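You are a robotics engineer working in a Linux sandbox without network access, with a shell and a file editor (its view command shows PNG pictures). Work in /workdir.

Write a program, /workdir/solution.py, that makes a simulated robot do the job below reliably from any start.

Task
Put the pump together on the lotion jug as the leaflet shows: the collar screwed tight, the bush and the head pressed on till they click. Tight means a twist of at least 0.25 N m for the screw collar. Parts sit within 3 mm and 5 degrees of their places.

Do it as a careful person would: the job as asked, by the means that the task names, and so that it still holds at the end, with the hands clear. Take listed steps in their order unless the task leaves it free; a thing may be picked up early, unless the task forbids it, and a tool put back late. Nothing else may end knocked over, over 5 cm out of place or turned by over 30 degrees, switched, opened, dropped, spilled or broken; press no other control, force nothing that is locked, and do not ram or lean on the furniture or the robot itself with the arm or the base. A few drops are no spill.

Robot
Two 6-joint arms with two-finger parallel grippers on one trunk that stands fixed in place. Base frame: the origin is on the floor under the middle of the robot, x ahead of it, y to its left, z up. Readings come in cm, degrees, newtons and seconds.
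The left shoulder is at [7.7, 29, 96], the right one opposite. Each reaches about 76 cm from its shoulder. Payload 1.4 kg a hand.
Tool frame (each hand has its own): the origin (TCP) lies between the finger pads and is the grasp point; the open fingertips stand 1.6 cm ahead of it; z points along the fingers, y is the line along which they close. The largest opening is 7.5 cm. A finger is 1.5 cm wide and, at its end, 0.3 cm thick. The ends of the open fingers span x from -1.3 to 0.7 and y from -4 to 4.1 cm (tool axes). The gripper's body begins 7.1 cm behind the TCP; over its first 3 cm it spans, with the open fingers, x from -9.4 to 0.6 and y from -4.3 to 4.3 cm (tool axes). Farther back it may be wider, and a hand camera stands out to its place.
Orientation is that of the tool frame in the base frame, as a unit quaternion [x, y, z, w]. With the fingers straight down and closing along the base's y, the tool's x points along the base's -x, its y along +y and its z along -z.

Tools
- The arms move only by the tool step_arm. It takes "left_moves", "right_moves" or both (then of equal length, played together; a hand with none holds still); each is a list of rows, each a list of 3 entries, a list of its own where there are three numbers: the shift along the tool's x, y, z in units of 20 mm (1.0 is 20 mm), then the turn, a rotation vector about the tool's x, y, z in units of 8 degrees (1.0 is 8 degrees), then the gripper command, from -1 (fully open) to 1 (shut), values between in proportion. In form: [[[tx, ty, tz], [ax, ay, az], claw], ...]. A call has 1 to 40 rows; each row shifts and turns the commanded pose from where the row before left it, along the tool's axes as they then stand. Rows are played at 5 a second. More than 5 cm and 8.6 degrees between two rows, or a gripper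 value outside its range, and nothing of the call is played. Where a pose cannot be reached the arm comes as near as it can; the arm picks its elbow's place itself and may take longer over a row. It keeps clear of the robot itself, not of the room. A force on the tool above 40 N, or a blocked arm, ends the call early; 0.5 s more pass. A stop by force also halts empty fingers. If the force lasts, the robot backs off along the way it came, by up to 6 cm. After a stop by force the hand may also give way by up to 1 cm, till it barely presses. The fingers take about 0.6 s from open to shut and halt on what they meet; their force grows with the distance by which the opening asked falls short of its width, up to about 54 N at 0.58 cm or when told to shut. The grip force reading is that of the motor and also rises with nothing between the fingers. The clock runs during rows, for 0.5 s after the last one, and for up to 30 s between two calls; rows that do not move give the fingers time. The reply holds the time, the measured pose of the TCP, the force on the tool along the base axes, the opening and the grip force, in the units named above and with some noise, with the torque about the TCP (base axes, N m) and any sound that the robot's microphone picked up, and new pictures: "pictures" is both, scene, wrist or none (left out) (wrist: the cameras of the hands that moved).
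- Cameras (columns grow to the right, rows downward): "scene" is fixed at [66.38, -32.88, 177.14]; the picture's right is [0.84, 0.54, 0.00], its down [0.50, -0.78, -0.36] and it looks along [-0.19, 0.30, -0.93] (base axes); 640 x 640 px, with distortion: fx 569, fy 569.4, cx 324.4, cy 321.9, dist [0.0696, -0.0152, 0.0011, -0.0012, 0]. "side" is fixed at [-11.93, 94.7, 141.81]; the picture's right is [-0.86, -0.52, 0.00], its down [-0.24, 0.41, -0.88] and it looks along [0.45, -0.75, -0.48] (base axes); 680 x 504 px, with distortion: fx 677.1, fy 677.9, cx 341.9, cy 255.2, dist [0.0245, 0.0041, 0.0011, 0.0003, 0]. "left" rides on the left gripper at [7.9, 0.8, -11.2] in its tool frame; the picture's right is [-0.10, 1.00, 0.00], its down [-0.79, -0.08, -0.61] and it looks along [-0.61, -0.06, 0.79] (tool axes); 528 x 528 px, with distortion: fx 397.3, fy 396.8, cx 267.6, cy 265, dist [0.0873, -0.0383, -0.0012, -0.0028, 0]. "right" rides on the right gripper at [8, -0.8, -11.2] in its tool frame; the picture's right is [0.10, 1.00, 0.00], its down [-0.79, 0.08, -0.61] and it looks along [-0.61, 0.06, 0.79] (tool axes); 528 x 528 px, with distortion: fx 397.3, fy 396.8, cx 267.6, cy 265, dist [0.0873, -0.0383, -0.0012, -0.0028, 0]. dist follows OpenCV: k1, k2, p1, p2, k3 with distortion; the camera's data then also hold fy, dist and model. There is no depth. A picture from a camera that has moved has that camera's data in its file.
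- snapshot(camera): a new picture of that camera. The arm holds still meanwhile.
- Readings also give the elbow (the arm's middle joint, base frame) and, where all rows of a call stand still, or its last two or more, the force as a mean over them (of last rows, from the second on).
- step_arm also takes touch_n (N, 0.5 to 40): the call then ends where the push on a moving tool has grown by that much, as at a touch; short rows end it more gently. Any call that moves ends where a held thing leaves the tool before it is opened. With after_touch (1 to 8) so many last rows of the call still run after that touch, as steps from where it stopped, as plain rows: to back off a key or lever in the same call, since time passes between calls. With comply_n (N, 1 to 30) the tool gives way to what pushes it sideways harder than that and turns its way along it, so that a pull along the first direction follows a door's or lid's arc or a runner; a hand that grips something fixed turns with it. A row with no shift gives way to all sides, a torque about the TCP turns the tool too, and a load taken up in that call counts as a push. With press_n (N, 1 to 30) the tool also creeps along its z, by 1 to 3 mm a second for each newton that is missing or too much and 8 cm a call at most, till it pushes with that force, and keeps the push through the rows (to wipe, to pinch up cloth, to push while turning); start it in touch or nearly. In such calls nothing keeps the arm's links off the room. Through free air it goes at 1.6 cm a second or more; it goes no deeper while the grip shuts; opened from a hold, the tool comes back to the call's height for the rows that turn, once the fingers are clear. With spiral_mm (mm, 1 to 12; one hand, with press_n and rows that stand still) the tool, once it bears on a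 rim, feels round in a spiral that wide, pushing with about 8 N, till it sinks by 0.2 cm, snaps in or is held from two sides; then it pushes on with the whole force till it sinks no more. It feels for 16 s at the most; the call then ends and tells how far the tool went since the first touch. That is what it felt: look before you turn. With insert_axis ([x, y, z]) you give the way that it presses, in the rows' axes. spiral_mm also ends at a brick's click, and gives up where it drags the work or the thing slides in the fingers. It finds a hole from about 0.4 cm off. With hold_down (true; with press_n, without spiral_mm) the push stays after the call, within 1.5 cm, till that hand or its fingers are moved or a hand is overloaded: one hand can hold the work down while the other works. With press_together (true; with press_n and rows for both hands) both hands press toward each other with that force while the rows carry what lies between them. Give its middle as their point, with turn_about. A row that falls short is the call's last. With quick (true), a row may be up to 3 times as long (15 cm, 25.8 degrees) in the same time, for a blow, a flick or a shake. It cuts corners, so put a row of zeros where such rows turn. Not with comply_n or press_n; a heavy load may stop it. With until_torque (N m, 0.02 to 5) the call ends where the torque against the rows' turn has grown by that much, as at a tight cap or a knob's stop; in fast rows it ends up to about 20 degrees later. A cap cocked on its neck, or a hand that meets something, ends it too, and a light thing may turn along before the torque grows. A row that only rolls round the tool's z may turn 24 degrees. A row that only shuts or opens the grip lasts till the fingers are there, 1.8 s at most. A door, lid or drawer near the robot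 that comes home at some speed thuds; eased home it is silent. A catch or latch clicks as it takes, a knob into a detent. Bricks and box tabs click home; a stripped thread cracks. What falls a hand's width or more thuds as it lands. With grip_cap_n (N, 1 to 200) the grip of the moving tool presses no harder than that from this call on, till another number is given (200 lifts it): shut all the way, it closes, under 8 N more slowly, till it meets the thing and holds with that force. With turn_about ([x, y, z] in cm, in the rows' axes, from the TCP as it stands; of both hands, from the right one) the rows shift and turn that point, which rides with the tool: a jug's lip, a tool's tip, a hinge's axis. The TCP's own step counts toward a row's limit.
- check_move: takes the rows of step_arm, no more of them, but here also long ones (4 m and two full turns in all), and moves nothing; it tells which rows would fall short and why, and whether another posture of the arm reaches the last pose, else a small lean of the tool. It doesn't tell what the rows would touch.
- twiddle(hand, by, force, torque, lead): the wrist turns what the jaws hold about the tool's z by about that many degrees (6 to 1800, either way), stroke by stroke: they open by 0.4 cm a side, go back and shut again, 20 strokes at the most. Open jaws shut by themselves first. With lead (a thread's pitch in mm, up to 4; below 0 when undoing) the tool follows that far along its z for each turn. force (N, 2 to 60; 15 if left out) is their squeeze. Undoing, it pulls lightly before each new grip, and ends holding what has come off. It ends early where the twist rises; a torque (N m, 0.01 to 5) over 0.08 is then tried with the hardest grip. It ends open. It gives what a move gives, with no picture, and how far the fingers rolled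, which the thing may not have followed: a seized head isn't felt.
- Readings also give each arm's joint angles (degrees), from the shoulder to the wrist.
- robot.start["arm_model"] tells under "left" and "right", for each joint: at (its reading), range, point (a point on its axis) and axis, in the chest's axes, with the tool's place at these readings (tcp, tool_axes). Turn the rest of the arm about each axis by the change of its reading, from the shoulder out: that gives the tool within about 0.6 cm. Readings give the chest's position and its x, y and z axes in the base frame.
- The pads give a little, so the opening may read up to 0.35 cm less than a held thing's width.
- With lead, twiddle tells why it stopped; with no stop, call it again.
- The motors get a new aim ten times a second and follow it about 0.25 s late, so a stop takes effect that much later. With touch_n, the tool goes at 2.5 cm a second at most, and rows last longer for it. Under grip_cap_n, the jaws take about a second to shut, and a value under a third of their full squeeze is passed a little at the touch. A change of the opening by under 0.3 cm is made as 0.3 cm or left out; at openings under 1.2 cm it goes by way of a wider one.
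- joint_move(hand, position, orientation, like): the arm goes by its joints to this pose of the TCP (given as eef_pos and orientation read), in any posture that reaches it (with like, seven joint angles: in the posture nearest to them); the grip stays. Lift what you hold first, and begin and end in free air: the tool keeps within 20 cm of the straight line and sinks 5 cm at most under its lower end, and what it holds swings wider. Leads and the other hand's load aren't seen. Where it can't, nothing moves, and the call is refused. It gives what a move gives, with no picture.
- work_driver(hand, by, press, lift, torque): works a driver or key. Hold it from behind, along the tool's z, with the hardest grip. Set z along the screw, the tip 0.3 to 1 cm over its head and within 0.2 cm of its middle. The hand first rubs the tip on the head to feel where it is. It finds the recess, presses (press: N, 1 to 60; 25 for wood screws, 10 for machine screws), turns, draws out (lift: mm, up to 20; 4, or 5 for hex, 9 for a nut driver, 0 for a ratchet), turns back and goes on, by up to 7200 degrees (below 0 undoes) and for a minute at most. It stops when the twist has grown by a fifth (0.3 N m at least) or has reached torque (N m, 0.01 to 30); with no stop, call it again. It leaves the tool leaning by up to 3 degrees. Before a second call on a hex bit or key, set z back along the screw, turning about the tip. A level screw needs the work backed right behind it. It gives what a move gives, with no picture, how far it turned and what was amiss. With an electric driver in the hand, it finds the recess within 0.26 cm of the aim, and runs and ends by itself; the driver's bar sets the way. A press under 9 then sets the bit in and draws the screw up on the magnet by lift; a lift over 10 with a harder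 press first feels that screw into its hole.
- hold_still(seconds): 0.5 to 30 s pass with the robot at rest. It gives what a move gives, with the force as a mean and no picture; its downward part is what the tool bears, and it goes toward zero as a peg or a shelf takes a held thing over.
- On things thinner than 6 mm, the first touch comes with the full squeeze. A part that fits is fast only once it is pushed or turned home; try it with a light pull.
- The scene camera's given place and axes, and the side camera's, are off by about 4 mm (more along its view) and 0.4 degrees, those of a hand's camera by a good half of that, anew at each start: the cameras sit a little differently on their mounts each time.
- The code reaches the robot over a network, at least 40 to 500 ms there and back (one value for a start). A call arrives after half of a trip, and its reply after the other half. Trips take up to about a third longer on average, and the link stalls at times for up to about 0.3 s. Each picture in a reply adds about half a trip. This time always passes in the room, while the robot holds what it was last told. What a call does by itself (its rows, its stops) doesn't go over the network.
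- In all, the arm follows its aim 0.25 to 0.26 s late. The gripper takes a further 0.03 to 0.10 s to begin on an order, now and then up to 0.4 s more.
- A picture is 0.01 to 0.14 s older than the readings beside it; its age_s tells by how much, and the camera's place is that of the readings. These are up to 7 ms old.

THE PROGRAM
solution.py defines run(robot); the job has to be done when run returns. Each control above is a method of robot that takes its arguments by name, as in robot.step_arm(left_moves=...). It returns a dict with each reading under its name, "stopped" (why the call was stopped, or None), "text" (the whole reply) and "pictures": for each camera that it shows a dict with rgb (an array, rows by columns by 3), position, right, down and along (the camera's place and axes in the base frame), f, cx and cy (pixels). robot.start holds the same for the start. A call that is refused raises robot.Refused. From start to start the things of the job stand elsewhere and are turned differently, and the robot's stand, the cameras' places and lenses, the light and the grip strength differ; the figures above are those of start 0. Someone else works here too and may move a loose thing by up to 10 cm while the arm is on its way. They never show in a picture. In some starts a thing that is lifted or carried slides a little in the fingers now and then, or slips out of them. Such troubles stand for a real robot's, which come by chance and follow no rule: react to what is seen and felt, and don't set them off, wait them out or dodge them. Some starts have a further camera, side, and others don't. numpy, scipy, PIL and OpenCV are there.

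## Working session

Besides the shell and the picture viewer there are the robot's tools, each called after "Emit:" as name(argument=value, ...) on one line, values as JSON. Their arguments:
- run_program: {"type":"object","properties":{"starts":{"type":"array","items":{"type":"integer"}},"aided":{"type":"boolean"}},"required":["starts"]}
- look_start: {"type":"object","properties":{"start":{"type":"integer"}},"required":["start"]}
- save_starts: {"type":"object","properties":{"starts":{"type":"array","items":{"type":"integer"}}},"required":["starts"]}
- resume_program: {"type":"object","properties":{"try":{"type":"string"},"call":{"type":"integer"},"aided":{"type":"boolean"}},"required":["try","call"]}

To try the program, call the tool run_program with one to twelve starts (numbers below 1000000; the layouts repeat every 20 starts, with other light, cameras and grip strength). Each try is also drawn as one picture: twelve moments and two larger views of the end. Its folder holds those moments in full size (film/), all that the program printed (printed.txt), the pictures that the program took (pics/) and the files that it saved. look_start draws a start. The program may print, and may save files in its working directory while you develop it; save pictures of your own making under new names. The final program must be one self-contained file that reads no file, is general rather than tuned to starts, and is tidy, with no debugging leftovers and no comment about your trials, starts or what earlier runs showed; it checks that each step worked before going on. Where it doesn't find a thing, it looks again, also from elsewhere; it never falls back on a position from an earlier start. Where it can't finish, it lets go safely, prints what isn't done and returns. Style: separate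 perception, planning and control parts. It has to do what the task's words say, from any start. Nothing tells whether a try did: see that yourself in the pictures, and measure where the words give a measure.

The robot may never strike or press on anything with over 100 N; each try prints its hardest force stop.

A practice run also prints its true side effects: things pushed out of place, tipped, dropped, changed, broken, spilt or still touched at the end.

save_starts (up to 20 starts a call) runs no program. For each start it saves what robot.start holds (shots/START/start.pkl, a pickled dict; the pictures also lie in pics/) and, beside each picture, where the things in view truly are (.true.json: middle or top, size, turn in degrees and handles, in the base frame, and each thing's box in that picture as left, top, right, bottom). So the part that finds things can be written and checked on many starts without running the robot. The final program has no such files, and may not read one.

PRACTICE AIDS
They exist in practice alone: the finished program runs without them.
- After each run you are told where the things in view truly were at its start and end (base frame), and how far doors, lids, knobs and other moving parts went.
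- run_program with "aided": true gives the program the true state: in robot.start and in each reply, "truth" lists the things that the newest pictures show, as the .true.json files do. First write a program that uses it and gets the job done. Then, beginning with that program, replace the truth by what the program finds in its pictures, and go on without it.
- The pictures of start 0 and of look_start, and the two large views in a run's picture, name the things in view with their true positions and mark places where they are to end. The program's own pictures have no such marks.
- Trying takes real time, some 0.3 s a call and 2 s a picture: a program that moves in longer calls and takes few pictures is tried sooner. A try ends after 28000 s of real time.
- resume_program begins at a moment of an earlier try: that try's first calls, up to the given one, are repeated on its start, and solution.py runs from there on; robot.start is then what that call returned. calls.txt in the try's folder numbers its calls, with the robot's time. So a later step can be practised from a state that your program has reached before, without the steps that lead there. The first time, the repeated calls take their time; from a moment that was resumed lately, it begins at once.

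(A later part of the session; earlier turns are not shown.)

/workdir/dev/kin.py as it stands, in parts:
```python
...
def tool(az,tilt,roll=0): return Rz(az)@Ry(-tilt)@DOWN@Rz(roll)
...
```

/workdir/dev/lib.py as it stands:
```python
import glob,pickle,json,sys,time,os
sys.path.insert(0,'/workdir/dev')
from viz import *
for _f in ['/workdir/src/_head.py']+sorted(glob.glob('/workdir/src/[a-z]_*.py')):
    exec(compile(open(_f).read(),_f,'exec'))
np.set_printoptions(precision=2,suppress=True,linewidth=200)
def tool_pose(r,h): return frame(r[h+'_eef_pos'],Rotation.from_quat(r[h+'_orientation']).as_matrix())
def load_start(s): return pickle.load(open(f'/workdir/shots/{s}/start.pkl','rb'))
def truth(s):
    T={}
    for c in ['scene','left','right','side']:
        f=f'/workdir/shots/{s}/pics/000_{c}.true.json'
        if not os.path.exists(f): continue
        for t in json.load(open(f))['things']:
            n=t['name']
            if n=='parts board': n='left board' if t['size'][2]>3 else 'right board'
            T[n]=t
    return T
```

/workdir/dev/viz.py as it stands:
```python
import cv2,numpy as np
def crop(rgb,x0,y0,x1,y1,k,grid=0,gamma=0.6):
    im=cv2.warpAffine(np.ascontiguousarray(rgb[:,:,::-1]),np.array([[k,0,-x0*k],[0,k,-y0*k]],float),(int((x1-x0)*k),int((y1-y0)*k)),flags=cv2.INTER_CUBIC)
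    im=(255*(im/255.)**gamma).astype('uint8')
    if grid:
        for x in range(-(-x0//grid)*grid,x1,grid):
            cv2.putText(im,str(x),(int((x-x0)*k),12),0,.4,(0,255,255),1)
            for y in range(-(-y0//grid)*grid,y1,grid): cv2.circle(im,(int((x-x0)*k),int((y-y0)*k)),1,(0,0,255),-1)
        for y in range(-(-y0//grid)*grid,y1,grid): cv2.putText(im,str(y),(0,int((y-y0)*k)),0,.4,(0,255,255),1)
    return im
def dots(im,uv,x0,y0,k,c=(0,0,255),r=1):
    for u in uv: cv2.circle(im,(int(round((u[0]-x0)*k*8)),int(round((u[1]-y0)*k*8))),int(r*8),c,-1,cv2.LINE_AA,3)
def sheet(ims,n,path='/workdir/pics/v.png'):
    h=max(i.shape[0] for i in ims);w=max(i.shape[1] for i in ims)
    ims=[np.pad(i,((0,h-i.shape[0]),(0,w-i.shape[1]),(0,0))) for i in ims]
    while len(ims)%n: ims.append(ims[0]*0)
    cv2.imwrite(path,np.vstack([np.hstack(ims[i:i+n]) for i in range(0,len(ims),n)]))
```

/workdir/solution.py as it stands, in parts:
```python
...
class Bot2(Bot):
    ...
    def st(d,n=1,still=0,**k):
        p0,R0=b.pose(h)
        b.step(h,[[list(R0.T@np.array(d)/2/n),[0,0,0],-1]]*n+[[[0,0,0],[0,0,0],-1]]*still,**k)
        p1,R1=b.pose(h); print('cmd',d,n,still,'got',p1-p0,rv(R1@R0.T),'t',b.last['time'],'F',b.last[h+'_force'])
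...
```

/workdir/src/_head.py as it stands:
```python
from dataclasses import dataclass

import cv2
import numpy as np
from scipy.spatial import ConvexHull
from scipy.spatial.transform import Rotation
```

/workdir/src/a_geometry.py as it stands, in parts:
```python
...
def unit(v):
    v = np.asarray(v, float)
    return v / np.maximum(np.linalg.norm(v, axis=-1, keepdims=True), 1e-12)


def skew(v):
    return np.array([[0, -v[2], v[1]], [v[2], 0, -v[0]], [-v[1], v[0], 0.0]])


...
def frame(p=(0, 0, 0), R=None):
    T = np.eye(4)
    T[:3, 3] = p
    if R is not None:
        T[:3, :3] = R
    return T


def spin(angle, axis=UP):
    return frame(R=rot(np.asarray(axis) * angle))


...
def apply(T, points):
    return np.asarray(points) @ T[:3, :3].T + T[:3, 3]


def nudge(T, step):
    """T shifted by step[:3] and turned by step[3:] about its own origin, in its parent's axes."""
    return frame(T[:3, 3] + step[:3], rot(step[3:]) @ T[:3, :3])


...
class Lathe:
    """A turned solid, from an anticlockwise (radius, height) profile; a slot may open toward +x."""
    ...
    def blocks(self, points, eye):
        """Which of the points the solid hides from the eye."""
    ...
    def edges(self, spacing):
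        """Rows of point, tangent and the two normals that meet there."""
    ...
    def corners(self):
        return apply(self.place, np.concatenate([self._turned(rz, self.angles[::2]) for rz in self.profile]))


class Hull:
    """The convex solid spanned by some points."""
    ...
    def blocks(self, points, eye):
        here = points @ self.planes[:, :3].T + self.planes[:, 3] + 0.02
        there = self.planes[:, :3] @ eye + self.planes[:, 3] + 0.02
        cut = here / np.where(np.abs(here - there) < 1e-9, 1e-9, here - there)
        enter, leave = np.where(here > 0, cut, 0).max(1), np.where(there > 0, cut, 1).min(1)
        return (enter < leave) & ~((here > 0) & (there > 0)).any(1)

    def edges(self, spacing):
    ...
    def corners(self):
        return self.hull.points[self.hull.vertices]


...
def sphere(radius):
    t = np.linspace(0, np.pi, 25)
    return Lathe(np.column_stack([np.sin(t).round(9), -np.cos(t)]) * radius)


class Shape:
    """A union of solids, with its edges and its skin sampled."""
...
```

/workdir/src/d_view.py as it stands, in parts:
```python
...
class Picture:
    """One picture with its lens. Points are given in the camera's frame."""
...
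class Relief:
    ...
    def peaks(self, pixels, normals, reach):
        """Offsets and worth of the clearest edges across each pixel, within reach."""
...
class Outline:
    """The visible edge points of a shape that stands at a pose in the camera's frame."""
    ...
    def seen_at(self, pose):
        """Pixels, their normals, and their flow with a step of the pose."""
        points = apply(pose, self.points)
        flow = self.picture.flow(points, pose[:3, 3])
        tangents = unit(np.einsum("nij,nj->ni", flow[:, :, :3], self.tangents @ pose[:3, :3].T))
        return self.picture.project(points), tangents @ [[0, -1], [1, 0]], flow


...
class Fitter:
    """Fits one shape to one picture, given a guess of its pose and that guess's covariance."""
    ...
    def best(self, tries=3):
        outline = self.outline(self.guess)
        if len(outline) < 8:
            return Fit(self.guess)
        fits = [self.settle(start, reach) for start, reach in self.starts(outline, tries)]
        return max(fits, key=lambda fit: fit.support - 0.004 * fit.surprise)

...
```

View /workdir/pics/v.png

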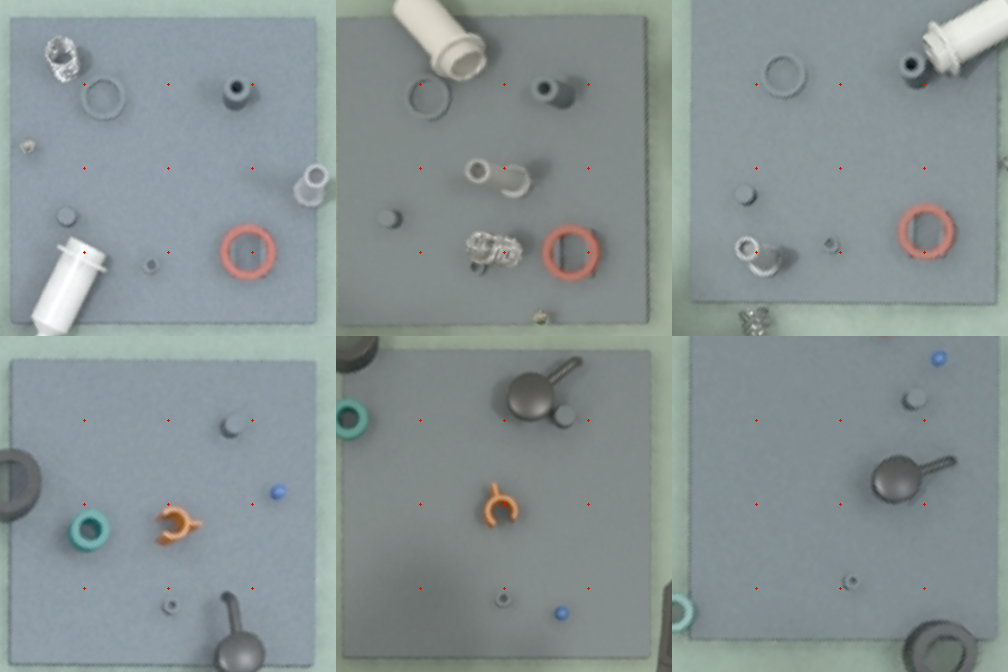

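```bash
cd /workdir; cat > src/c_kinematics.py <<'E'
# ======================================================================================
# Geometry: the arms
# ======================================================================================

JOINTS = [0, 1, 3, 4, 5, 6]


def tool_pose(reply, hand):
    return frame(reply[hand + "_eef_pos"], Rotation.from_quat(reply[hand + "_orientation"]).as_matrix())


def joint_angles(reply, hand):
    return np.array(reply[hand + "_joint angles"], float)[JOINTS] * DEG


class Chain:
    """An arm's kinematics as its motors know them."""

    def __init__(self, model, chest):
        self.zero = np.array(model["at"])[JOINTS] * DEG
        self.limits = np.array(model["range"])[JOINTS].T * DEG
        self.points = apply(chest, np.array(model["point"])[JOINTS])
        self.axes = unit(np.array(model["axis"])[JOINTS]) @ chest[:3, :3].T
        self.tool = chest @ frame(model["tcp"], Rotation.from_matrix(np.array(model["tool_axes"]).T).as_matrix())
        self.base = self.points[0]
        self.cross = np.array([skew(axis) for axis in self.axes])
        self.cross2 = self.cross @ self.cross

    def links(self, q):
        """The tool's pose, and a point on and the direction of each joint's axis."""
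        angle = (q - self.zero)[:, None, None]
        steps = np.tile(np.eye(4), (6, 1, 1))
        steps[:, :3, :3] += np.sin(angle) * self.cross + (1 - np.cos(angle)) * self.cross2
        steps[:, :3, 3] = self.points - np.einsum("nij,nj->ni", steps[:, :3, :3], self.points)
        for i in range(1, 6):
            steps[i] = steps[i - 1] @ steps[i]
        turns = steps[:, :3, :3]
        return (steps[5] @ self.tool, np.einsum("nij,nj->ni", turns, self.points) + steps[:, :3, 3],
                np.einsum("nij,nj->ni", turns, self.axes))

    def pose(self, q):
        return self.links(q)[0]

    def jacobian(self, q):
        pose, points, axes = self.links(q)
        return pose, np.hstack([np.cross(axes, pose[:3, 3] - points), axes]).T

    def solve(self, pose, q, margin=3 * DEG):
        """Joint angles near q that reach the pose, or None."""
        weights, last = np.array([1, 1, 1, 20, 20, 20.0]), np.inf
        for _ in range(30):
            here, J = self.jacobian(q)
            error = np.r_[pose[:3, 3] - here[:3, 3], cv2.Rodrigues(pose[:3, :3] @ here[:3, :3].T)[0][:, 0]] * weights
            size = np.linalg.norm(error)
            if size < 0.004:
                return q
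            if abs(last - size) < 0.002 * size:
                break
            J, last = J * weights[:, None], size
            step = np.linalg.solve(J.T @ J + 0.2 * min(size, 5) * np.eye(6), J.T @ error)
            q = np.clip(q + step * min(1, 0.5 / np.abs(step).max()), self.limits[0] + margin, self.limits[1] - margin)
        return None
E
cat > dev/models.py <<'E'
# parametric shapes for offline fitting:  name -> (params, builder)
def rsq(h,r,z,n=8):
    t=np.linspace(0,np.pi/2,n+1); c=np.c_[h-r+r*np.cos(t),h-r+r*np.sin(t)]
    return [(sx*x,sy*y,z) for x,y in c for sx in(1,-1) for sy in(1,-1)]
def at(x,y,z=0): return frame([x,y,z])
def tube(ri,ro,h,x=0,y=0): return Lathe([(ri,0),(ro,0),(ro,h),(ri,h)],at(x,y))
M={}
def model(name,**p):
    def d(f): M[name]=(p,f); return f
    return d
class NS(dict): __getattr__=dict.__getitem__
@model('neck gasket',ri=1.68)
def _(p): return Shape([Lathe([(p.ri,-.15),(2.2,-.15),(2.2,.15),(p.ri,.15)])],.08,.2)
@model('pump barrel',rt=.5,zt=-2.1,rc=.6,zc=-1.0,r=1.6,zf=5.0,zg=5.25,ri=1.35,rr=1.6,ch=.1,ct=.08)
def _(p): return Shape([Lathe([(0,-6.05),(p.rt-p.ct,-6.05),(p.rt,-6.05+p.ct),(p.rt,p.zt),(p.rc,p.zt),(p.r,p.zc),(p.r,p.zf),(2.2,p.zf),(2.2,p.zg),(p.rr,p.zg),(p.rr,6.05),(p.ri+p.ch,6.05),(p.ri,6.05-p.ch),(p.ri,-.5),(0,-1.5)])])
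@model('steel ball')
def _(p): return Shape([sphere(.7)],.06,.15)
@model('blue ball')
def _(p): return Shape([sphere(.6)],.06,.15)
@model('pump piston',r=.9,ri=.65,z1=-2.4,c=.1,cb=.1,ct=.08,R=1.3)
def _(p): return Shape([Lathe([(p.ri,-3.5),(p.R-p.cb,-3.5),(p.R,-3.5+p.cb),(p.R,p.z1-p.c),(p.R-p.c,p.z1),(p.r,p.z1),(p.r,3.5-p.ct),(p.r-p.ct,3.5),(p.ri,3.5)])])
@model('guide bush',ri=.97,r=1.33,z=-.1,c=.1,cb=.1,R=1.6)
def _(p): return Shape([Lathe([(p.ri,-.9),(p.r-p.cb,-.9),(p.r,-.9+p.cb),(p.r,p.z),(p.R,p.z),(p.R,.9-p.c),(p.R-p.c,.9),(p.ri,.9)])],.08,.2)
@model('screw collar',ri=1.66,R=2.68,c=.15,zi=.85,rb=2.25)
def _(p): return Shape([Lathe([(p.rb,-1.15),(p.R,-1.15),(p.R,1.15-p.c),(p.R-p.c,1.15),(p.ri,1.15),(p.ri,p.zi),(p.rb,p.zi)])])
@model('lock clip',ri=.97,R=1.3,slot=.75,L=2.3,t=.13)
def _(p): return Shape([Lathe([(p.ri,-.98),(p.R,-.98),(p.R,.98),(p.ri,.98)],slot=p.slot),box((-p.L,-1.1),(-p.t,p.t),(-.98,.98))],.08,.2)
@model('pump head',r=1.15,z1=.1,R=1.9,z2=1.05,z3=1.3,rs=.4,x1=4.4,za=.55,zb=.4,x2=5.3,zc=-.5)
def _(p): return Shape([Lathe([(.92,-1.4),(p.r,-1.4),(p.r,p.z1),(p.R,p.z1),(p.R,p.z2),(1.2,p.z3),(0,1.4),(0,.1),(.92,.1)]),rod(p.rs,(1.5,0,p.za),(p.x1,0,p.zb)),rod(p.rs,(p.x1-.1,0,p.zb+.1),(p.x2,0,p.zc))])
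@model('lotion jug',ri=1.68,r=2.1,rt=2.2,zr=-2.0,zs=-2.25,rr=2.65,hx=5.2,cr=1.6,zb=-3.9,h1=4.9,z1=-3.3,h2=2.8,z2=-2.4)
def _(p): return Shape([Lathe([(p.ri,-2.5),(p.r,-2.5),(p.r,p.zs),(p.rr,p.zs),(p.rr,p.zr),(p.r,p.zr),(p.r,0),(p.ri,0)]),Hull(rsq(p.hx,p.cr,-11.5)+rsq(p.hx,p.cr,p.zb)+rsq(p.h1,p.cr,p.z1)+rsq(p.h2,p.h2-.1,p.z2))],.12,.5)
@model('jug holder',h=7.5)
def _(p): return Shape([box((-p.h,p.h),(-p.h,p.h),(0,3))],.2,.8)
@model('left board',h=12.8,tx=6,ty=-6,tr=1.0,ti=.55,th=3.4,rx=6,ry=5,rr=1.85,ri=1.4,rh=.4,px=-4,py=8,pr=.8,ph=1.2,sx=-8,sy=1,sr=.65,si=.35,sh=.5,gy=1.3,gw=.25,gl=2.3)
def _(p): return Shape([box((-p.h,p.h),(-p.h,p.h),(-.8,0)),tube(p.ti,p.tr,p.th,p.tx,p.ty),tube(p.ri,p.rr,p.rh,p.rx,p.ry),tube(0,p.pr,p.ph,p.px,p.py),tube(p.si,p.sr,p.sh,p.sx,p.sy)]+[box((-7-p.gl,-7+p.gl),(-7+s*p.gy-p.gw,-7+s*p.gy+p.gw),(0,.8)) for s in(1,-1)],.2,1)
@model('right board',h=12.8,px=7,py=-6,pr=.88,ph=1.2,sx=-8,sy=-.5,sr=.6,si=.3,sh=.5)
def _(p): return Shape([box((-p.h,p.h),(-p.h,p.h),(-.8,0)),tube(0,p.pr,p.ph,p.px,p.py),tube(p.si,p.sr,p.sh,p.sx,p.sy)],.2,1)
PF='/workdir/dev/params.json'
PAR={n:NS(M[n][0]) for n in M}
if os.path.exists(PF):
    for n,v in json.load(open(PF)).items(): PAR[n].update({k:x for k,x in v.items() if k in PAR[n]})
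def build(n): return M[n][1](PAR[n])
def truth_pose(n,t):
    c=np.array(t['centre']);y=t['yaw']*DEG
    if 'board' in n: return frame([c[0],c[1],74.8])@spin(y+np.pi/2)
    if n=='jug holder': return frame([c[0],c[1],74])
    if n=='lotion jug': return frame([c[0],c[1],86.6])
    if n=='pump barrel': return frame(c)@spin(y-np.pi/2)@spin(t['tilt']*DEG,[0,1,0])
    if n=='pump head': return frame(c)@spin(y-np.pi/2)
    if n=='lock clip': return frame(c)@spin(y-np.pi/2)
    return frame(c)
E
cat > dev/t2.py <<'E'
import sys;sys.path.insert(0,'/workdir/dev')
from lib import *
exec(open('/workdir/dev/models.py').read())
t=time.time();S={n:build(n) for n in M};print(time.time()-t,{n:len(S[n].edges) for n in S})
T=truth(0);st=load_start(0)
ims=[]
for c,box_ in (('scene',(130,150,490,570)),('left',(100,0,528,400))):
    p=Picture(st['pictures'][c]);k=2.2
    im=crop(p.rgb,*box_,k)
    for n in S:
        pose=inv(p.told_pose)@truth_pose(n,T[n])
        o=Outline(p,S[n],pose,lambda P:np.zeros(len(P),bool))
        if len(o): dots(im,o.seen_at(pose)[0],box_[0],box_[1],k,r=.8)
    ims.append(im)
sheet(ims,2)
E
python3 dev/t2.py
```

```text
0.5700902938842773 {'neck gasket': 994, 'pump barrel': 9193, 'steel ball': 3425, 'blue ball': 2107, 'pump piston': 6083, 'guide bush': 3035, 'screw collar': 2694, 'lock clip': 2720, 'pump head': 4356, 'lotion jug': 7336, 'jug holder': 660, 'left board': 3988, 'right board': 1632}
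```

View /workdir/pics/v.png

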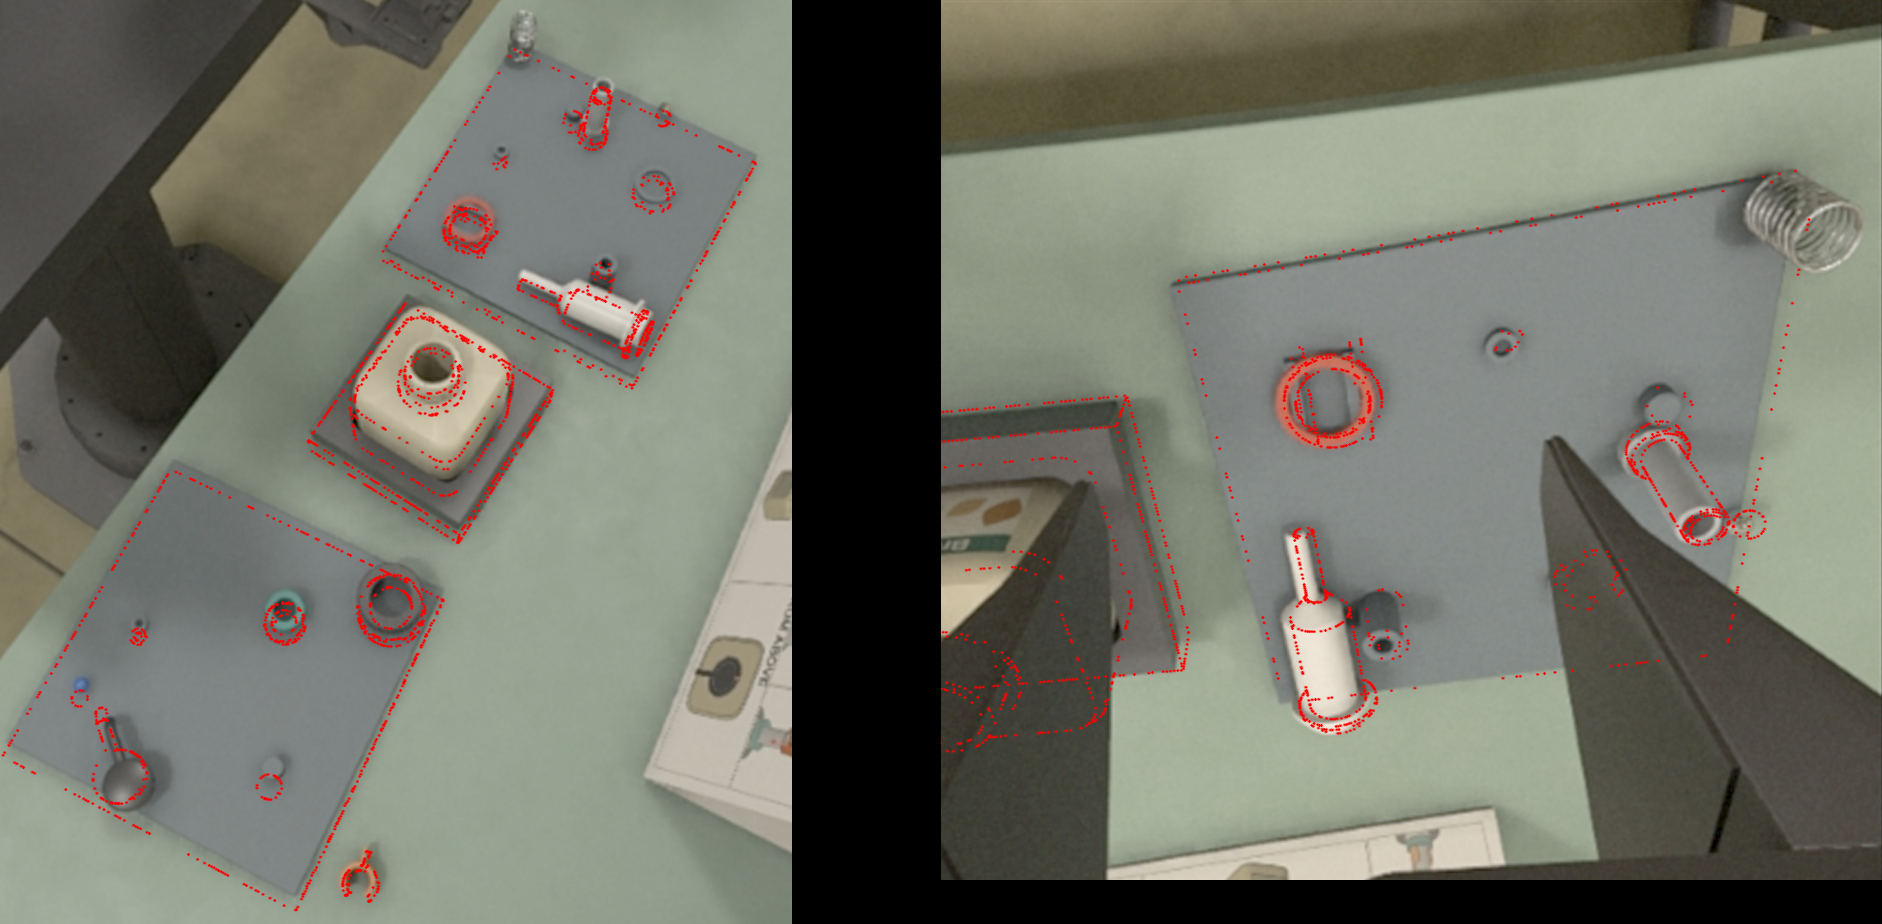

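```bash
cd /workdir; cat >> dev/models.py <<'E'
def finger(p,s):
    def H(pts): return Hull([(x,s*t,z) for x,t,z in pts])
    z1=p.z1
    tip=[(p.xn,0,p.zt),(p.xn,p.t0,p.zt),(p.xd,0,p.zt),(p.xd,p.t0,p.zt),(p.xe,0,.3)]
    mid=[(p.xn,0,z1),(p.xm,p.t1,z1),(p.xf,0,z1),(p.xf+.6,.5,z1)]
    top=[(p.xn,0,-6.1),(p.xo,p.t2,-5.1),(p.xo,p.t2,-6.1),(p.xg,0,-4),(p.xg-1.2,0,-6.1),(-4.5,2.9,-6.1)]
    return [H(tip+mid),H(mid+top)]
FP=dict(xn=.6,xm=.6,xo=.6,zt=1.6,t0=.23,xd=-.45,xe=-1.5,z1=-1.15,t1=.75,xf=-2.4,t2=2.9,xg=-4.2)
M['finger']=(FP,lambda p:[Shape(finger(p,s),.1,.3) for s in(1,-1)])
PAR['finger']=NS(FP)
if os.path.exists(PF): PAR['finger'].update(json.load(open(PF)).get('finger',{}))
MOUNT={h:frame([7.975,s*.787,z],Rotation.from_matrix([[-s*.0974,-.7869,-.6093],[.9952,-s*.077,-s*.0597],[0,-.6122,.7907]]).as_matrix()) for h,s,z in(('left',1,-11.278),('right',-1,-11.208))}
CARR=Shape([box((-9.4,.75),(-7,7),(-9,-6.0))],1,2)
E
cat > dev/ba.py <<'E'
from scipy.spatial import cKDTree
def shape_jac(builder,par,keys,pick=None):
    """per edge sample: displacement per unit parameter"""
    get=(lambda p:builder(p)) if pick is None else (lambda p:builder(p)[pick])
    S=get(par); D=np.zeros((len(S.edges),3,len(keys)))
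    f=lambda E:np.c_[E[:,0],.3*(E[:,2]+E[:,3])]
    for i,k in enumerate(keys):
        q=NS(par);q[k]+=.01; S2=get(q)
        j=cKDTree(f(S2.edges)).query(f(S.edges))[1]
        d=S2.edges[j,0]-S.edges[:,0]; t=S2.edges[j,1]; d-=t*np.sum(d*t,1)[:,None]
        d[np.linalg.norm(d,axis=1)>.03]=0
        D[:,:,i]=d/.01
    return S,D
def observe(pic,S,D,pose,hidden,width,rim_only=False,relief=None):
    o=Outline(pic,S,pose,hidden,most=500)
    if len(o)<8: return None
    px,n,flow=o.seen_at(pose)
    off,w=(relief or pic.plain).peaks(px,n,int(np.ceil(2.5*width)))
    m=w/(1+(off/width)**2)**2; k=m.argmax(1); r=np.arange(len(k))
    J=np.einsum('ni,nij->nj',n,flow)
    Js=np.einsum('ni,nij->nj',J[:,:3]@pose[:3,:3],D[o.index])
    W=m[r,k]*(o.rim if rim_only else o.weights)
    return J,Js,off[r,k],W,px,n
def rel_jac(Tc,Tb):
    """steps of body and camera (world axes, own origins) -> step of the body in the camera frame"""
    R=Tc[:3,:3].T; B=np.zeros((6,6));B[:3,:3]=B[3:,3:]=R
    C=-B.copy(); C[:3,3:]=R@skew(Tb[:3,3]-Tc[:3,3])
    return B,C
E
cat > dev/fitfinger.py <<'E'
import sys;sys.path.insert(0,'/workdir/dev')
from lib import *
exec(open('/workdir/dev/models.py').read());exec(open('/workdir/dev/ba.py').read())
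V=[];G={}
for l in pickle.load(open('/workdir/runs/005_start0/log.pkl','rb'))[:14]:
    V.append((Picture(l[2]['pictures'][l[1]]),(0,l[1]),l[3][l[1]+'_grip_width']))
for s in range(1,20):
    st=load_start(s)
    for h in('left','right'): V.append((Picture(st['pictures'][h]),(s,h),7.5))
G={g:MOUNT[g[1]].copy() for _,g,_ in V}; gi={g:i for i,g in enumerate(G)}
keys=list(FP);par=PAR['finger'];p0=NS(FP)
Cm=np.diag([.2]*3+[.25*DEG]*3)**2
def hid(Tc): return lambda P:apply(Tc,P)[:,2]<-5.0
both=Shape([Hull(x.corners()+[0,s*3.75,0]) for s in(1,-1) for x in finger(par,s)])
for p,g,w in V:
    if w==7.5:
        T=inv(G[g]); _,C=rel_jac(G[g],np.eye(4))
        G[g]=inv(Fitter(p,p.plain,both,T,C@Cm@C.T*1.5,hid(G[g])).best().pose)
for it,width in enumerate((4,3,2,1.5,1,1,.7,.7,.7)):
    SD=[shape_jac(M['finger'][1],par,keys,k) for k in(0,1)]
    n=len(keys)+6*len(G);H=np.zeros((n,n));b=np.zeros(n);res=[]
    for p,g,w in V:
        for (S,D),s in zip(SD,(1,-1)):
            Tb=frame([0,s*w/2,0]);o=observe(p,S,D,inv(G[g])@Tb,hid(G[g]),width,True)
            if o is None or w<1: continue
            J,Js,r,W,px,nn=o;A=np.zeros((len(r),n));A[:,:len(keys)]=Js
            i=len(keys)+6*gi[g];A[:,i:i+6]=J@rel_jac(G[g],Tb)[1]
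            W=W/width**2/4;H+=(A.T*W)@A;b+=(A.T*W)@r;res+=list(r[W>W.max()*.1])
    for i,k in enumerate(keys): H[i,i]+=1/.3**2;b[i]+=(p0[k]-par[k])/.3**2
    for g in G:
        i=len(keys)+6*gi[g];H[i:i+6,i:i+6]+=np.linalg.inv(Cm);b[i:i+6]+=np.linalg.inv(Cm)@gap(G[g],MOUNT[g[1]])
    x=np.linalg.solve(H,b)
    for i,k in enumerate(keys): par[k]+=x[i]
    for g in G: i=len(keys)+6*gi[g];G[g]=nudge(G[g],x[i:i+6])
    print(it,np.std(res),len(res))
print({k:round(v,3) for k,v in par.items()})
E=np.array([gap(MOUNT[g[1]],G[g]) for g in G])*[1,1,1,57,57,57];print(E[:2],E.mean(0),E.std(0))
json.dump(PAR,open(PF,'w'));pickle.dump(G,open('/workdir/dev/mounts.pkl','wb'))
ims=[]
for p,g,w in (V[0],V[11]):
    im=crop(p.rgb,60,180,480,400,2.4)
    for (S,D),s in zip(SD,(1,-1)):
        o=observe(p,S,D,inv(G[g])@frame([0,s*w/2,0]),hid(G[g]),width,True);dots(im,o[4],60,180,2.4,r=.8)
    ims.append(im)
sheet(ims,2)
E
time python3 dev/fitfinger.py
```

```text
0 1.7713731633144503 14006
1 1.3390293465294834 13927
2 0.9395052634361184 14686
3 0.5847272123229231 14947
4 0.46372426738707057 14503
5 0.4490689512883776 14366
6 0.3525545710936249 13614
7 0.3396315011879596 13683
8 0.32921088809281807 13693
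{'xn': np.float64(0.649), 'xm': np.float64(0.547), 'xo': np.float64(0.751), 'zt': np.float64(1.484), 't0': np.float64(0.279), 'xd': np.float64(-0.429), 'xe': np.float64(-1.535), 'z1': np.float64(-0.905), 't1': np.float64(0.761), 'xf': np.float64(-2.332), 't2': np.float64(2.259), 'xg': np.float64(-4.439)}
[[-0.35 -0.12 -0.    0.07  0.03  0.04]
 [-0.06 -0.18  0.03 -0.3  -0.04  0.33]] [ 0.    0.03  0.03 -0.05 -0.01  0.02] [0.21 0.15 0.27 0.11 0.1  0.09]
real	0m18.254s
user	0m23.778s
sys	0m2.028s
```

View /workdir/pics/v.png

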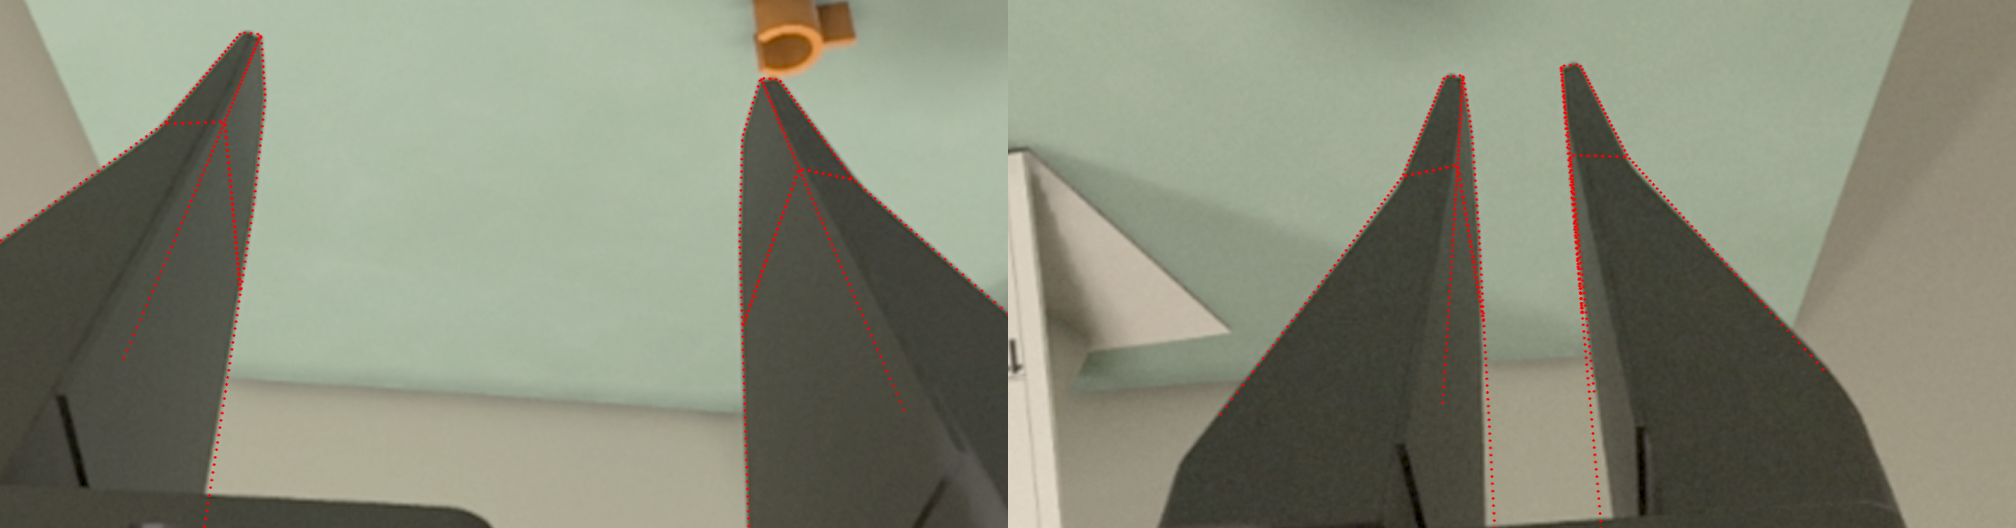

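```bash
cd /workdir; python3 - <<'E'
s=open('dev/models.py').read()
s=s.replace("""    tip=[(p.xn,0,p.zt),(p.xn,p.t0,p.zt),(p.xd,0,p.zt),(p.xd,p.t0,p.zt),(p.xe,0,.3)]
    mid=[(p.xn,0,z1),(p.xm,p.t1,z1),(p.xf,0,z1),(p.xf+.6,.5,z1)]
    top=[(p.xn,0,-6.1),(p.xo,p.t2,-5.1),(p.xo,p.t2,-6.1),(p.xg,0,-4),(p.xg-1.2,0,-6.1),(-4.5,2.9,-6.1)]""","""    tip=[(p.xn,p.i0,p.zt),(p.xn,p.t0,p.zt),(p.xd,p.i0,p.zt),(p.xd,p.t0,p.zt),(p.xe,p.ie,.3)]
    mid=[(p.xn,p.i1,z1),(p.xm,p.t1,z1),(p.xf,p.i1,z1),(p.xf+.6,.6,z1)]
    top=[(p.xn,p.i2,-6.1),(p.xo,p.t2,-5.1),(p.xo,p.t2,-6.1),(p.xg-1.2,p.i2,-6.1),(-4.5,2.2,-6.1)]""")
s=s.replace("t2=2.9,xg=-4.2)","t2=2.4,xg=-4.2,i0=0.,ie=.03,i1=.07,i2=.25)")
open('dev/models.py','w').write(s)
s=open('dev/fitfinger.py').read()
s=s.replace("lambda P:apply(Tc,P)[:,2]<-5.0","lambda P:(apply(Tc,P)[:,2]<-5.0)|(P[:,1]/P[:,2]>.25)")
open('dev/fitfinger.py','w').write(s)
E
rm dev/params.json; python3 dev/fitfinger.py | tail -5 | sed 's/np.float64//g'
cat > dev/fitshapes.py <<'E'
import sys;sys.path.insert(0,'/workdir/dev')
from lib import *
exec(open('/workdir/dev/models.py').read());exec(open('/workdir/dev/ba.py').read())
MT=pickle.load(open('/workdir/dev/mounts.pkl','rb'))
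names=[n for n in M if n!='finger']
FS=build('finger'); SPR=Shape([rod(1.25,(0,0,-2.25),(0,0,2.25))])
V=[];B={};B0={};X={}
for run,s in [a.split(':') for a in sys.argv[1:]]:
    s=int(s);T=truth(s)
    for n in names:
        if n in T and (T[n]['tilt']==0 or n=='pump barrel'): B[run,n]=truth_pose(n,T[n])
    X[run]=[(SPR,frame(T['pump spring']['centre']))]
    for l in pickle.load(open(f'/workdir/runs/{run}/log.pkl','rb')):
        h=l[1]
        if h not in('left','right'): continue
        p=Picture(l[2]['pictures'][h]);tool=p.told_pose@inv(MOUNT[h])
        V.append(NS(p=p,run=run,h=h,mount=MT[s,h],w=l[3][h+'_grip_width'],tool=tool,T=tool@MT[s,h],name=l[0],q=joint_angles(l[3],h),s=s))
for n in ('pump head','lock clip'):
    for k in B:
        if k[1]==n: B[k]=B[k]@frame([0,0,0])
B0={k:v.copy() for k,v in B.items()}
def hidden(v,S,me):
    occ=[(f,inv(v.mount)@frame([0,s*v.w/2,0])) for f,s in zip(FS,(1,-1))]+[(CARR,inv(v.mount))]
    occ+=[(S[n],inv(v['T'])@B[r,n]) for r,n in B if r==v.run and n!=me]+[(x,inv(v['T'])@t) for x,t in X[v.run]]
    def f(P):
        h=np.zeros(len(P),bool)
        for sh,T in occ:
            Ti=inv(T);h|=sh.blocks(apply(Ti,P),Ti[:3,3])
        return h
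    return f
S={n:build(n) for n in names}
cache='/workdir/dev/ba_cache.pkl';C=pickle.load(open(cache,'rb')) if os.path.exists(cache) else {}
for i,v in enumerate(V):
    key=(v.run,tuple(v.tool[:3,3].round(2)))
    if key in C: v['T']=C[key];continue
    # all bodies as one, for the first alignment
    class All: pass
    a=All();ed=[];cr=[]
    for (r,n),T in B.items():
        if r!=v.run: continue
        o=Outline(v.p,S[n],inv(v['T'])@T,hidden(v,S,n),most=120)
        if not len(o): continue
        e=S[n].edges[o.index]@T[:3,:3].T;e[:,0]+=T[:3,3];ed.append(e)
    a.edges=np.concatenate(ed);a.spacing=9;a.blocks=lambda P,e:np.zeros(len(P),bool);a.outline=lambda e,a=a:(np.arange(len(a.edges)),np.ones(len(a.edges),bool))
    tcp=v.tool[:3,3];a.edges[:,0]-=tcp
    Cv=np.diag([.4]*3+[2*DEG]*3)**2
    f=Fitter(v.p,v.p.plain,a,inv(v['T'])@frame(tcp),Cv,lambda P:np.zeros(len(P),bool)).best(5)
    v['T']=frame(tcp)@inv(f.pose);print(i,v.name,round(f.support,2),gap(v.tool,v['T']@inv(v.mount))*[1,1,1,57,57,57])
for k in B:
    if k in C: B[k]=C[k]
keys={n:list(PAR[n]) for n in names};ix={};N=0
for n in names: ix[n]=N;N+=len(keys[n])
for k in B: ix[k]=N;N+=6
for i in range(len(V)): ix[i]=N;N+=6
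for it,width in enumerate((3,2,1.5,1,1,.7,.7) if not C else (1.5,1,.7,.7)):
    SD={n:shape_jac(M[n][1],PAR[n],keys[n]) for n in names};S={n:SD[n][0] for n in names}
    H=np.zeros((N,N));b=np.zeros(N);res={n:[] for n in names}
    for i,v in enumerate(V):
        v['dots']=[]
        for (r,n),T in B.items():
            if r!=v.run: continue
            o=observe(v.p,*SD[n],inv(v['T'])@T,hidden(v,S,n),width)
            if o is None: continue
            J,Js,rr,W,px,nn=o;Bj,Cj=rel_jac(v['T'],T);v['dots'].append(px)
            A=np.c_[Js,J@Bj,J@Cj];I=np.r_[ix[n]+np.arange(len(keys[n])),ix[r,n]+np.arange(6),ix[i]+np.arange(6)].astype(int)
            W=W/width**2/4;H[np.ix_(I,I)]+=(A.T*W)@A;b[I]+=(A.T*W)@rr;res[n]+=list(rr[W*width**2*4>.05])
        I=ix[i]+np.arange(6);P=np.diag(1/np.array([1.]*3+[5*DEG]*3)**2);H[np.ix_(I,I)]+=P;b[I]+=P@gap(v['T'],v.tool@v.mount)
    for n in names:
        for j,k in enumerate(keys[n]): H[ix[n]+j,ix[n]+j]+=1/.2**2;b[ix[n]+j]+=(M[n][0][k]-PAR[n][k])/.2**2
    for k,T in B.items():
        sg={'pump barrel':[.3,.3,.03,.02,.02,.03],'pump head':[1,1,.03,.002,.002,.02],'lock clip':[1,1,.03,.002,.002,.02],'pump piston':[.1,.1,.02,.002,.002,.002]}.get(k[1],[.04,.04,.02,.001,.001,.006])
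        I=ix[k]+np.arange(6);P=np.diag(1/np.array(sg)**2);H[np.ix_(I,I)]+=P;b[I]+=P@gap(T,B0[k])
    x=np.linalg.solve(H,b)
    for n in names:
        for j,k in enumerate(keys[n]): PAR[n][k]+=float(np.clip(x[ix[n]+j],-.15,.15))
    for k in B: B[k]=nudge(B[k],x[ix[k]:ix[k]+6])
    for i,v in enumerate(V): v['T']=nudge(v['T'],x[ix[i]:ix[i]+6])
    print(it,{n.split()[1]:round(float(np.std(r)),2) for n,r in res.items() if r})
sd=np.sqrt(np.diag(np.linalg.inv(H)))
for n in names: print(n,' '.join('%s=%.3f%s'%(k,PAR[n][k],'?' if sd[ix[n]+j]>.03 else '') for j,k in enumerate(keys[n])))
for k in B: print(k,gap(B0[k],B[k])*[1,1,1,57,57,57])
for i,v in enumerate(V): C[v.run,tuple(v.tool[:3,3].round(2))]=v['T']
C.update(B);pickle.dump(C,open(cache,'wb'));json.dump(PAR,open(PF,'w'))
pickle.dump([dict(h=v.h,s=v.s,run=v.run,q=v.q,tool=v.tool,true=v['T']@inv(v.mount),name=v.name,dots=v.dots,rgb=v.p.rgb,cov=np.linalg.inv(H)[ix[i]:ix[i]+6,ix[i]:ix[i]+6],cam=v['T']) for i,v in enumerate(V)],open('/workdir/dev/ba_out.pkl','wb'))
E
time python3 dev/fitshapes.py 004_start0:0
```

```text
7 0.2705347658854455 12801
8 0.26504604452561775 12793
{'xn': (0.668), 'xm': (0.572), 'xo': (0.706), 'zt': (1.442), 't0': (0.275), 'xd': (-0.408), 'xe': (-1.548), 'z1': (-0.997), 't1': (0.77), 'xf': (-2.501), 't2': (2.318), 'xg': (-5.594), 'i0': (-0.004), 'ie': (0.01), 'i1': (0.028), 'i2': (0.329)}
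[[-0.34 -0.12 -0.03  0.07  0.01  0.07]
 [-0.03 -0.19  0.   -0.31 -0.11  0.28]] [ 0.02  0.02  0.   -0.06 -0.02  0.01] [0.21 0.15 0.27 0.11 0.09 0.09]Traceback (most recent call last):
  File "/workdir/dev/fitshapes.py", line 3, in <module>
    exec(open('/workdir/dev/models.py').read());exec(open('/workdir/dev/ba.py').read())
    ~~~~^^^^^^^^^^^^^^^^^^^^^^^^^^^^^^^^^^^^^^^
  File "<string>", line 41, in <module>
KeyError: 'finger'

real	0m0.632s
user	0m0.492s
sys	0m0.046s
```

```bash
cd /workdir; sed -i "s/for n,v in json.load(open(PF)).items(): PAR\[n\].update({k:x for k,x in v.items() if k in PAR\[n\]})/for n,v in json.load(open(PF)).items(): PAR.get(n,{}).update({k:x for k,x in v.items() if k in PAR.get(n,{})})/" dev/models.py; export OMP_NUM_THREADS=1 OPENBLAS_NUM_THREADS=1; time python3 dev/fitshapes.py 004_start0:0; cat > dev/showba.py <<'E'
import sys;sys.path.insert(0,'/workdir/dev')
from viz import *
import pickle
V=pickle.load(open('/workdir/dev/ba_out.pkl','rb'));ims=[]
for i in sys.argv[1:]:
    v=V[int(i)];im=crop(v['rgb'],140,30,400,290,2.0,gamma=.7)
    for d in v['dots']: dots(im,d,140,30,2.0,r=.7)
    ims.append(im[::-1,::-1])
sheet(ims,4)
E
python3 dev/showba.py 1 5 8 10 11 13 15 18 19 20 22 23
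```

```text
0 neck gasket 0.54 [-0.01  0.14  0.27  0.73  0.99  0.31]
1 neck gasket 0.63 [ 0.03  0.19 -0.23  0.41  0.71  0.71]
2 pump spring 0.61 [0.03 0.02 0.04 0.07 0.26 0.2 ]
3 pump spring 0.53 [ 0.25  0.04 -0.16 -0.16  0.59  0.06]
4 pump piston 0.59 [-0.01 -0.16 -0.05  0.16  0.41  0.53]
5 pump piston 0.57 [-0.12 -0.02 -0.25 -0.13  0.42  0.54]
6 steel ball 0.67 [-0.01 -0.08 -0.05 -0.28  0.51  0.37]
7 steel ball 0.54 [-0.02 -0.06 -0.32 -0.76  0.54 -0.8 ]
8 pump barrel 0.51 [ 0.55 -0.3  -0.52  0.4   1.93 -0.38]
9 pump barrel 0.48 [-0.14 -0.1  -0.44  0.58  0.36  1.48]
10 lotion jug 0.6 [-0.11  0.28 -0.25  0.56  0.27  0.19]
11 lotion jug 0.55 [-0.13  0.24 -0.43  0.69  0.96  0.44]
12 screw collar 0.74 [ 0.14  0.03 -0.14 -1.73  0.55 -0.82]
13 screw collar 0.6 [ 0.13 -0.08 -0.48 -0.82  0.94 -1.15]
14 guide bush 0.64 [ 0.08  0.1   0.18 -2.03  1.66 -0.52]
15 guide bush 0.54 [-0.17 -0.1  -0.27 -1.14  1.38 -1.94]
16 blue ball 0.48 [ 0.05  0.16 -0.12 -0.97  1.11 -0.91]
17 blue ball 0.49 [ 0.03  0.13 -0.37 -0.43  1.38 -1.29]
18 pump head 0.38 [-0.   -0.01  0.17  0.75  2.39  1.01]
19 pump head 0.42 [-0.28  0.43 -0.13  0.16  2.12  0.05]
20 lock clip 0.56 [-0.34  0.66  0.03  1.12  1.52  0.23]
21 lock clip 0.56 [-0.    0.62 -0.44  1.89  3.4   2.05]
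22 lotion jug 0.51 [ 0.05 -0.18 -0.09 -2.02  0.08 -1.13]
23 lotion jug 0.45 [-0.01 -0.24 -0.43 -1.65  0.62 -1.48]
0 {'gasket': 1.18, 'barrel': 1.72, 'ball': 0.87, 'piston': 1.41, 'bush': 0.88, 'collar': 1.46, 'clip': 1.74, 'head': 2.3, 'jug': 2.14, 'holder': 0.88, 'board': 1.47}
1 {'gasket': 0.96, 'barrel': 1.25, 'ball': 0.86, 'piston': 1.05, 'bush': 0.71, 'collar': 0.91, 'clip': 1.21, 'head': 1.65, 'jug': 1.39, 'holder': 0.7, 'board': 0.99}
2 {'gasket': 0.9, 'barrel': 0.95, 'ball': 0.77, 'piston': 0.86, 'bush': 0.55, 'collar': 0.75, 'clip': 0.98, 'head': 1.22, 'jug': 0.94, 'holder': 0.65, 'board': 0.71}
3 {'gasket': 0.73, 'barrel': 0.66, 'ball': 0.5, 'piston': 0.69, 'bush': 0.43, 'collar': 0.54, 'clip': 0.81, 'head': 0.77, 'jug': 0.66, 'holder': 0.55, 'board': 0.56}
4 {'gasket': 0.74, 'barrel': 0.63, 'ball': 0.51, 'piston': 0.67, 'bush': 0.41, 'collar': 0.52, 'clip': 0.79, 'head': 0.76, 'jug': 0.66, 'holder': 0.55, 'board': 0.54}
5 {'gasket': 0.51, 'barrel': 0.47, 'ball': 0.43, 'piston': 0.51, 'bush': 0.35, 'collar': 0.42, 'clip': 0.56, 'head': 0.54, 'jug': 0.46, 'holder': 0.43, 'board': 0.39}
6 {'gasket': 0.5, 'barrel': 0.47, 'ball': 0.44, 'piston': 0.48, 'bush': 0.35, 'collar': 0.41, 'clip': 0.55, 'head': 0.53, 'jug': 0.46, 'holder': 0.44, 'board': 0.38}
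neck gasket ri=1.716
pump barrel rt=0.481 zt=-2.054? rc=0.482 zc=-1.086? r=1.611 zf=4.880? zg=5.252? ri=1.350? rr=1.639? ch=0.100? ct=0.095?
steel ball 
blue ball 
pump piston r=0.904 ri=0.652 z1=-2.299 c=0.109 cb=0.179? ct=0.039 R=1.308
guide bush ri=0.943 r=1.254 z=-0.079 c=0.090 cb=0.045 R=1.591
screw collar ri=1.643 R=2.695 c=0.118 zi=1.147 rb=2.463?
lock clip ri=1.165 R=1.261 slot=0.852 L=2.392 t=0.000
pump head r=1.193? z1=0.052? R=1.937? z2=0.952? z3=1.261? rs=0.426 x1=4.445? za=0.600? zb=0.307? x2=5.271? zc=-0.452?
lotion jug ri=1.739 r=2.138 rt=2.200? zr=-1.934 zs=-2.284 rr=2.597 hx=5.083 cr=1.936? zb=-3.911? h1=4.979 z1=-3.109 h2=2.808? z2=-2.369?
jug holder h=7.467
left board h=12.759 tx=6.089 ty=-6.028 tr=1.056 ti=0.528 th=3.391 rx=6.082 ry=4.997 rr=1.879 ri=1.395 rh=0.462 px=-3.965 py=7.983 pr=0.773 ph=1.152 sx=-7.973 sy=1.004 sr=0.692 si=0.393 sh=0.617 gy=1.309 gw=0.268 gl=2.216?
right board h=12.726 px=7.059? py=-5.616? pr=0.874 ph=1.117 sx=-7.982? sy=-0.511? sr=0.635 si=0.327 sh=0.609?
('004_start0', 'neck gasket') [-0.03  0.02  0.02 -0.   -0.01  0.  ]
('004_start0', 'pump barrel') [-0.09 -0.03  0.   -0.1   0.43 -0.38]
('004_start0', 'steel ball') [ 0.03  0.01  0.   -0.   -0.    0.  ]
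('004_start0', 'blue ball') [ 0.01 -0.02  0.01  0.    0.    0.  ]
('004_start0', 'pump piston') [-0.   -0.   -0.01  0.07 -0.06 -0.  ]
('004_start0', 'guide bush') [-0.02  0.02 -0.01 -0.   -0.01  0.  ]
('004_start0', 'screw collar') [-0.02 -0.04  0.04 -0.    0.01 -0.01]
('004_start0', 'lock clip') [ 0.11 -0.33 -0.01  0.02  0.01  0.04]
('004_start0', 'pump head') [ 0.01  0.03 -0.    0.   -0.   -0.1 ]
('004_start0', 'lotion jug') [ 0.01  0.   -0.01  0.   -0.01 -0.06]
('004_start0', 'jug holder') [ 0.01 -0.01 -0.    0.03  0.03  0.05]
('004_start0', 'left board') [-0.02  0.03 -0.02  0.01  0.    0.3 ]
('004_start0', 'right board') [ 0.02 -0.   -0.01  0.01  0.   -0.09]
real	0m39.805s
user	0m36.952s
sys	0m1.152s
```

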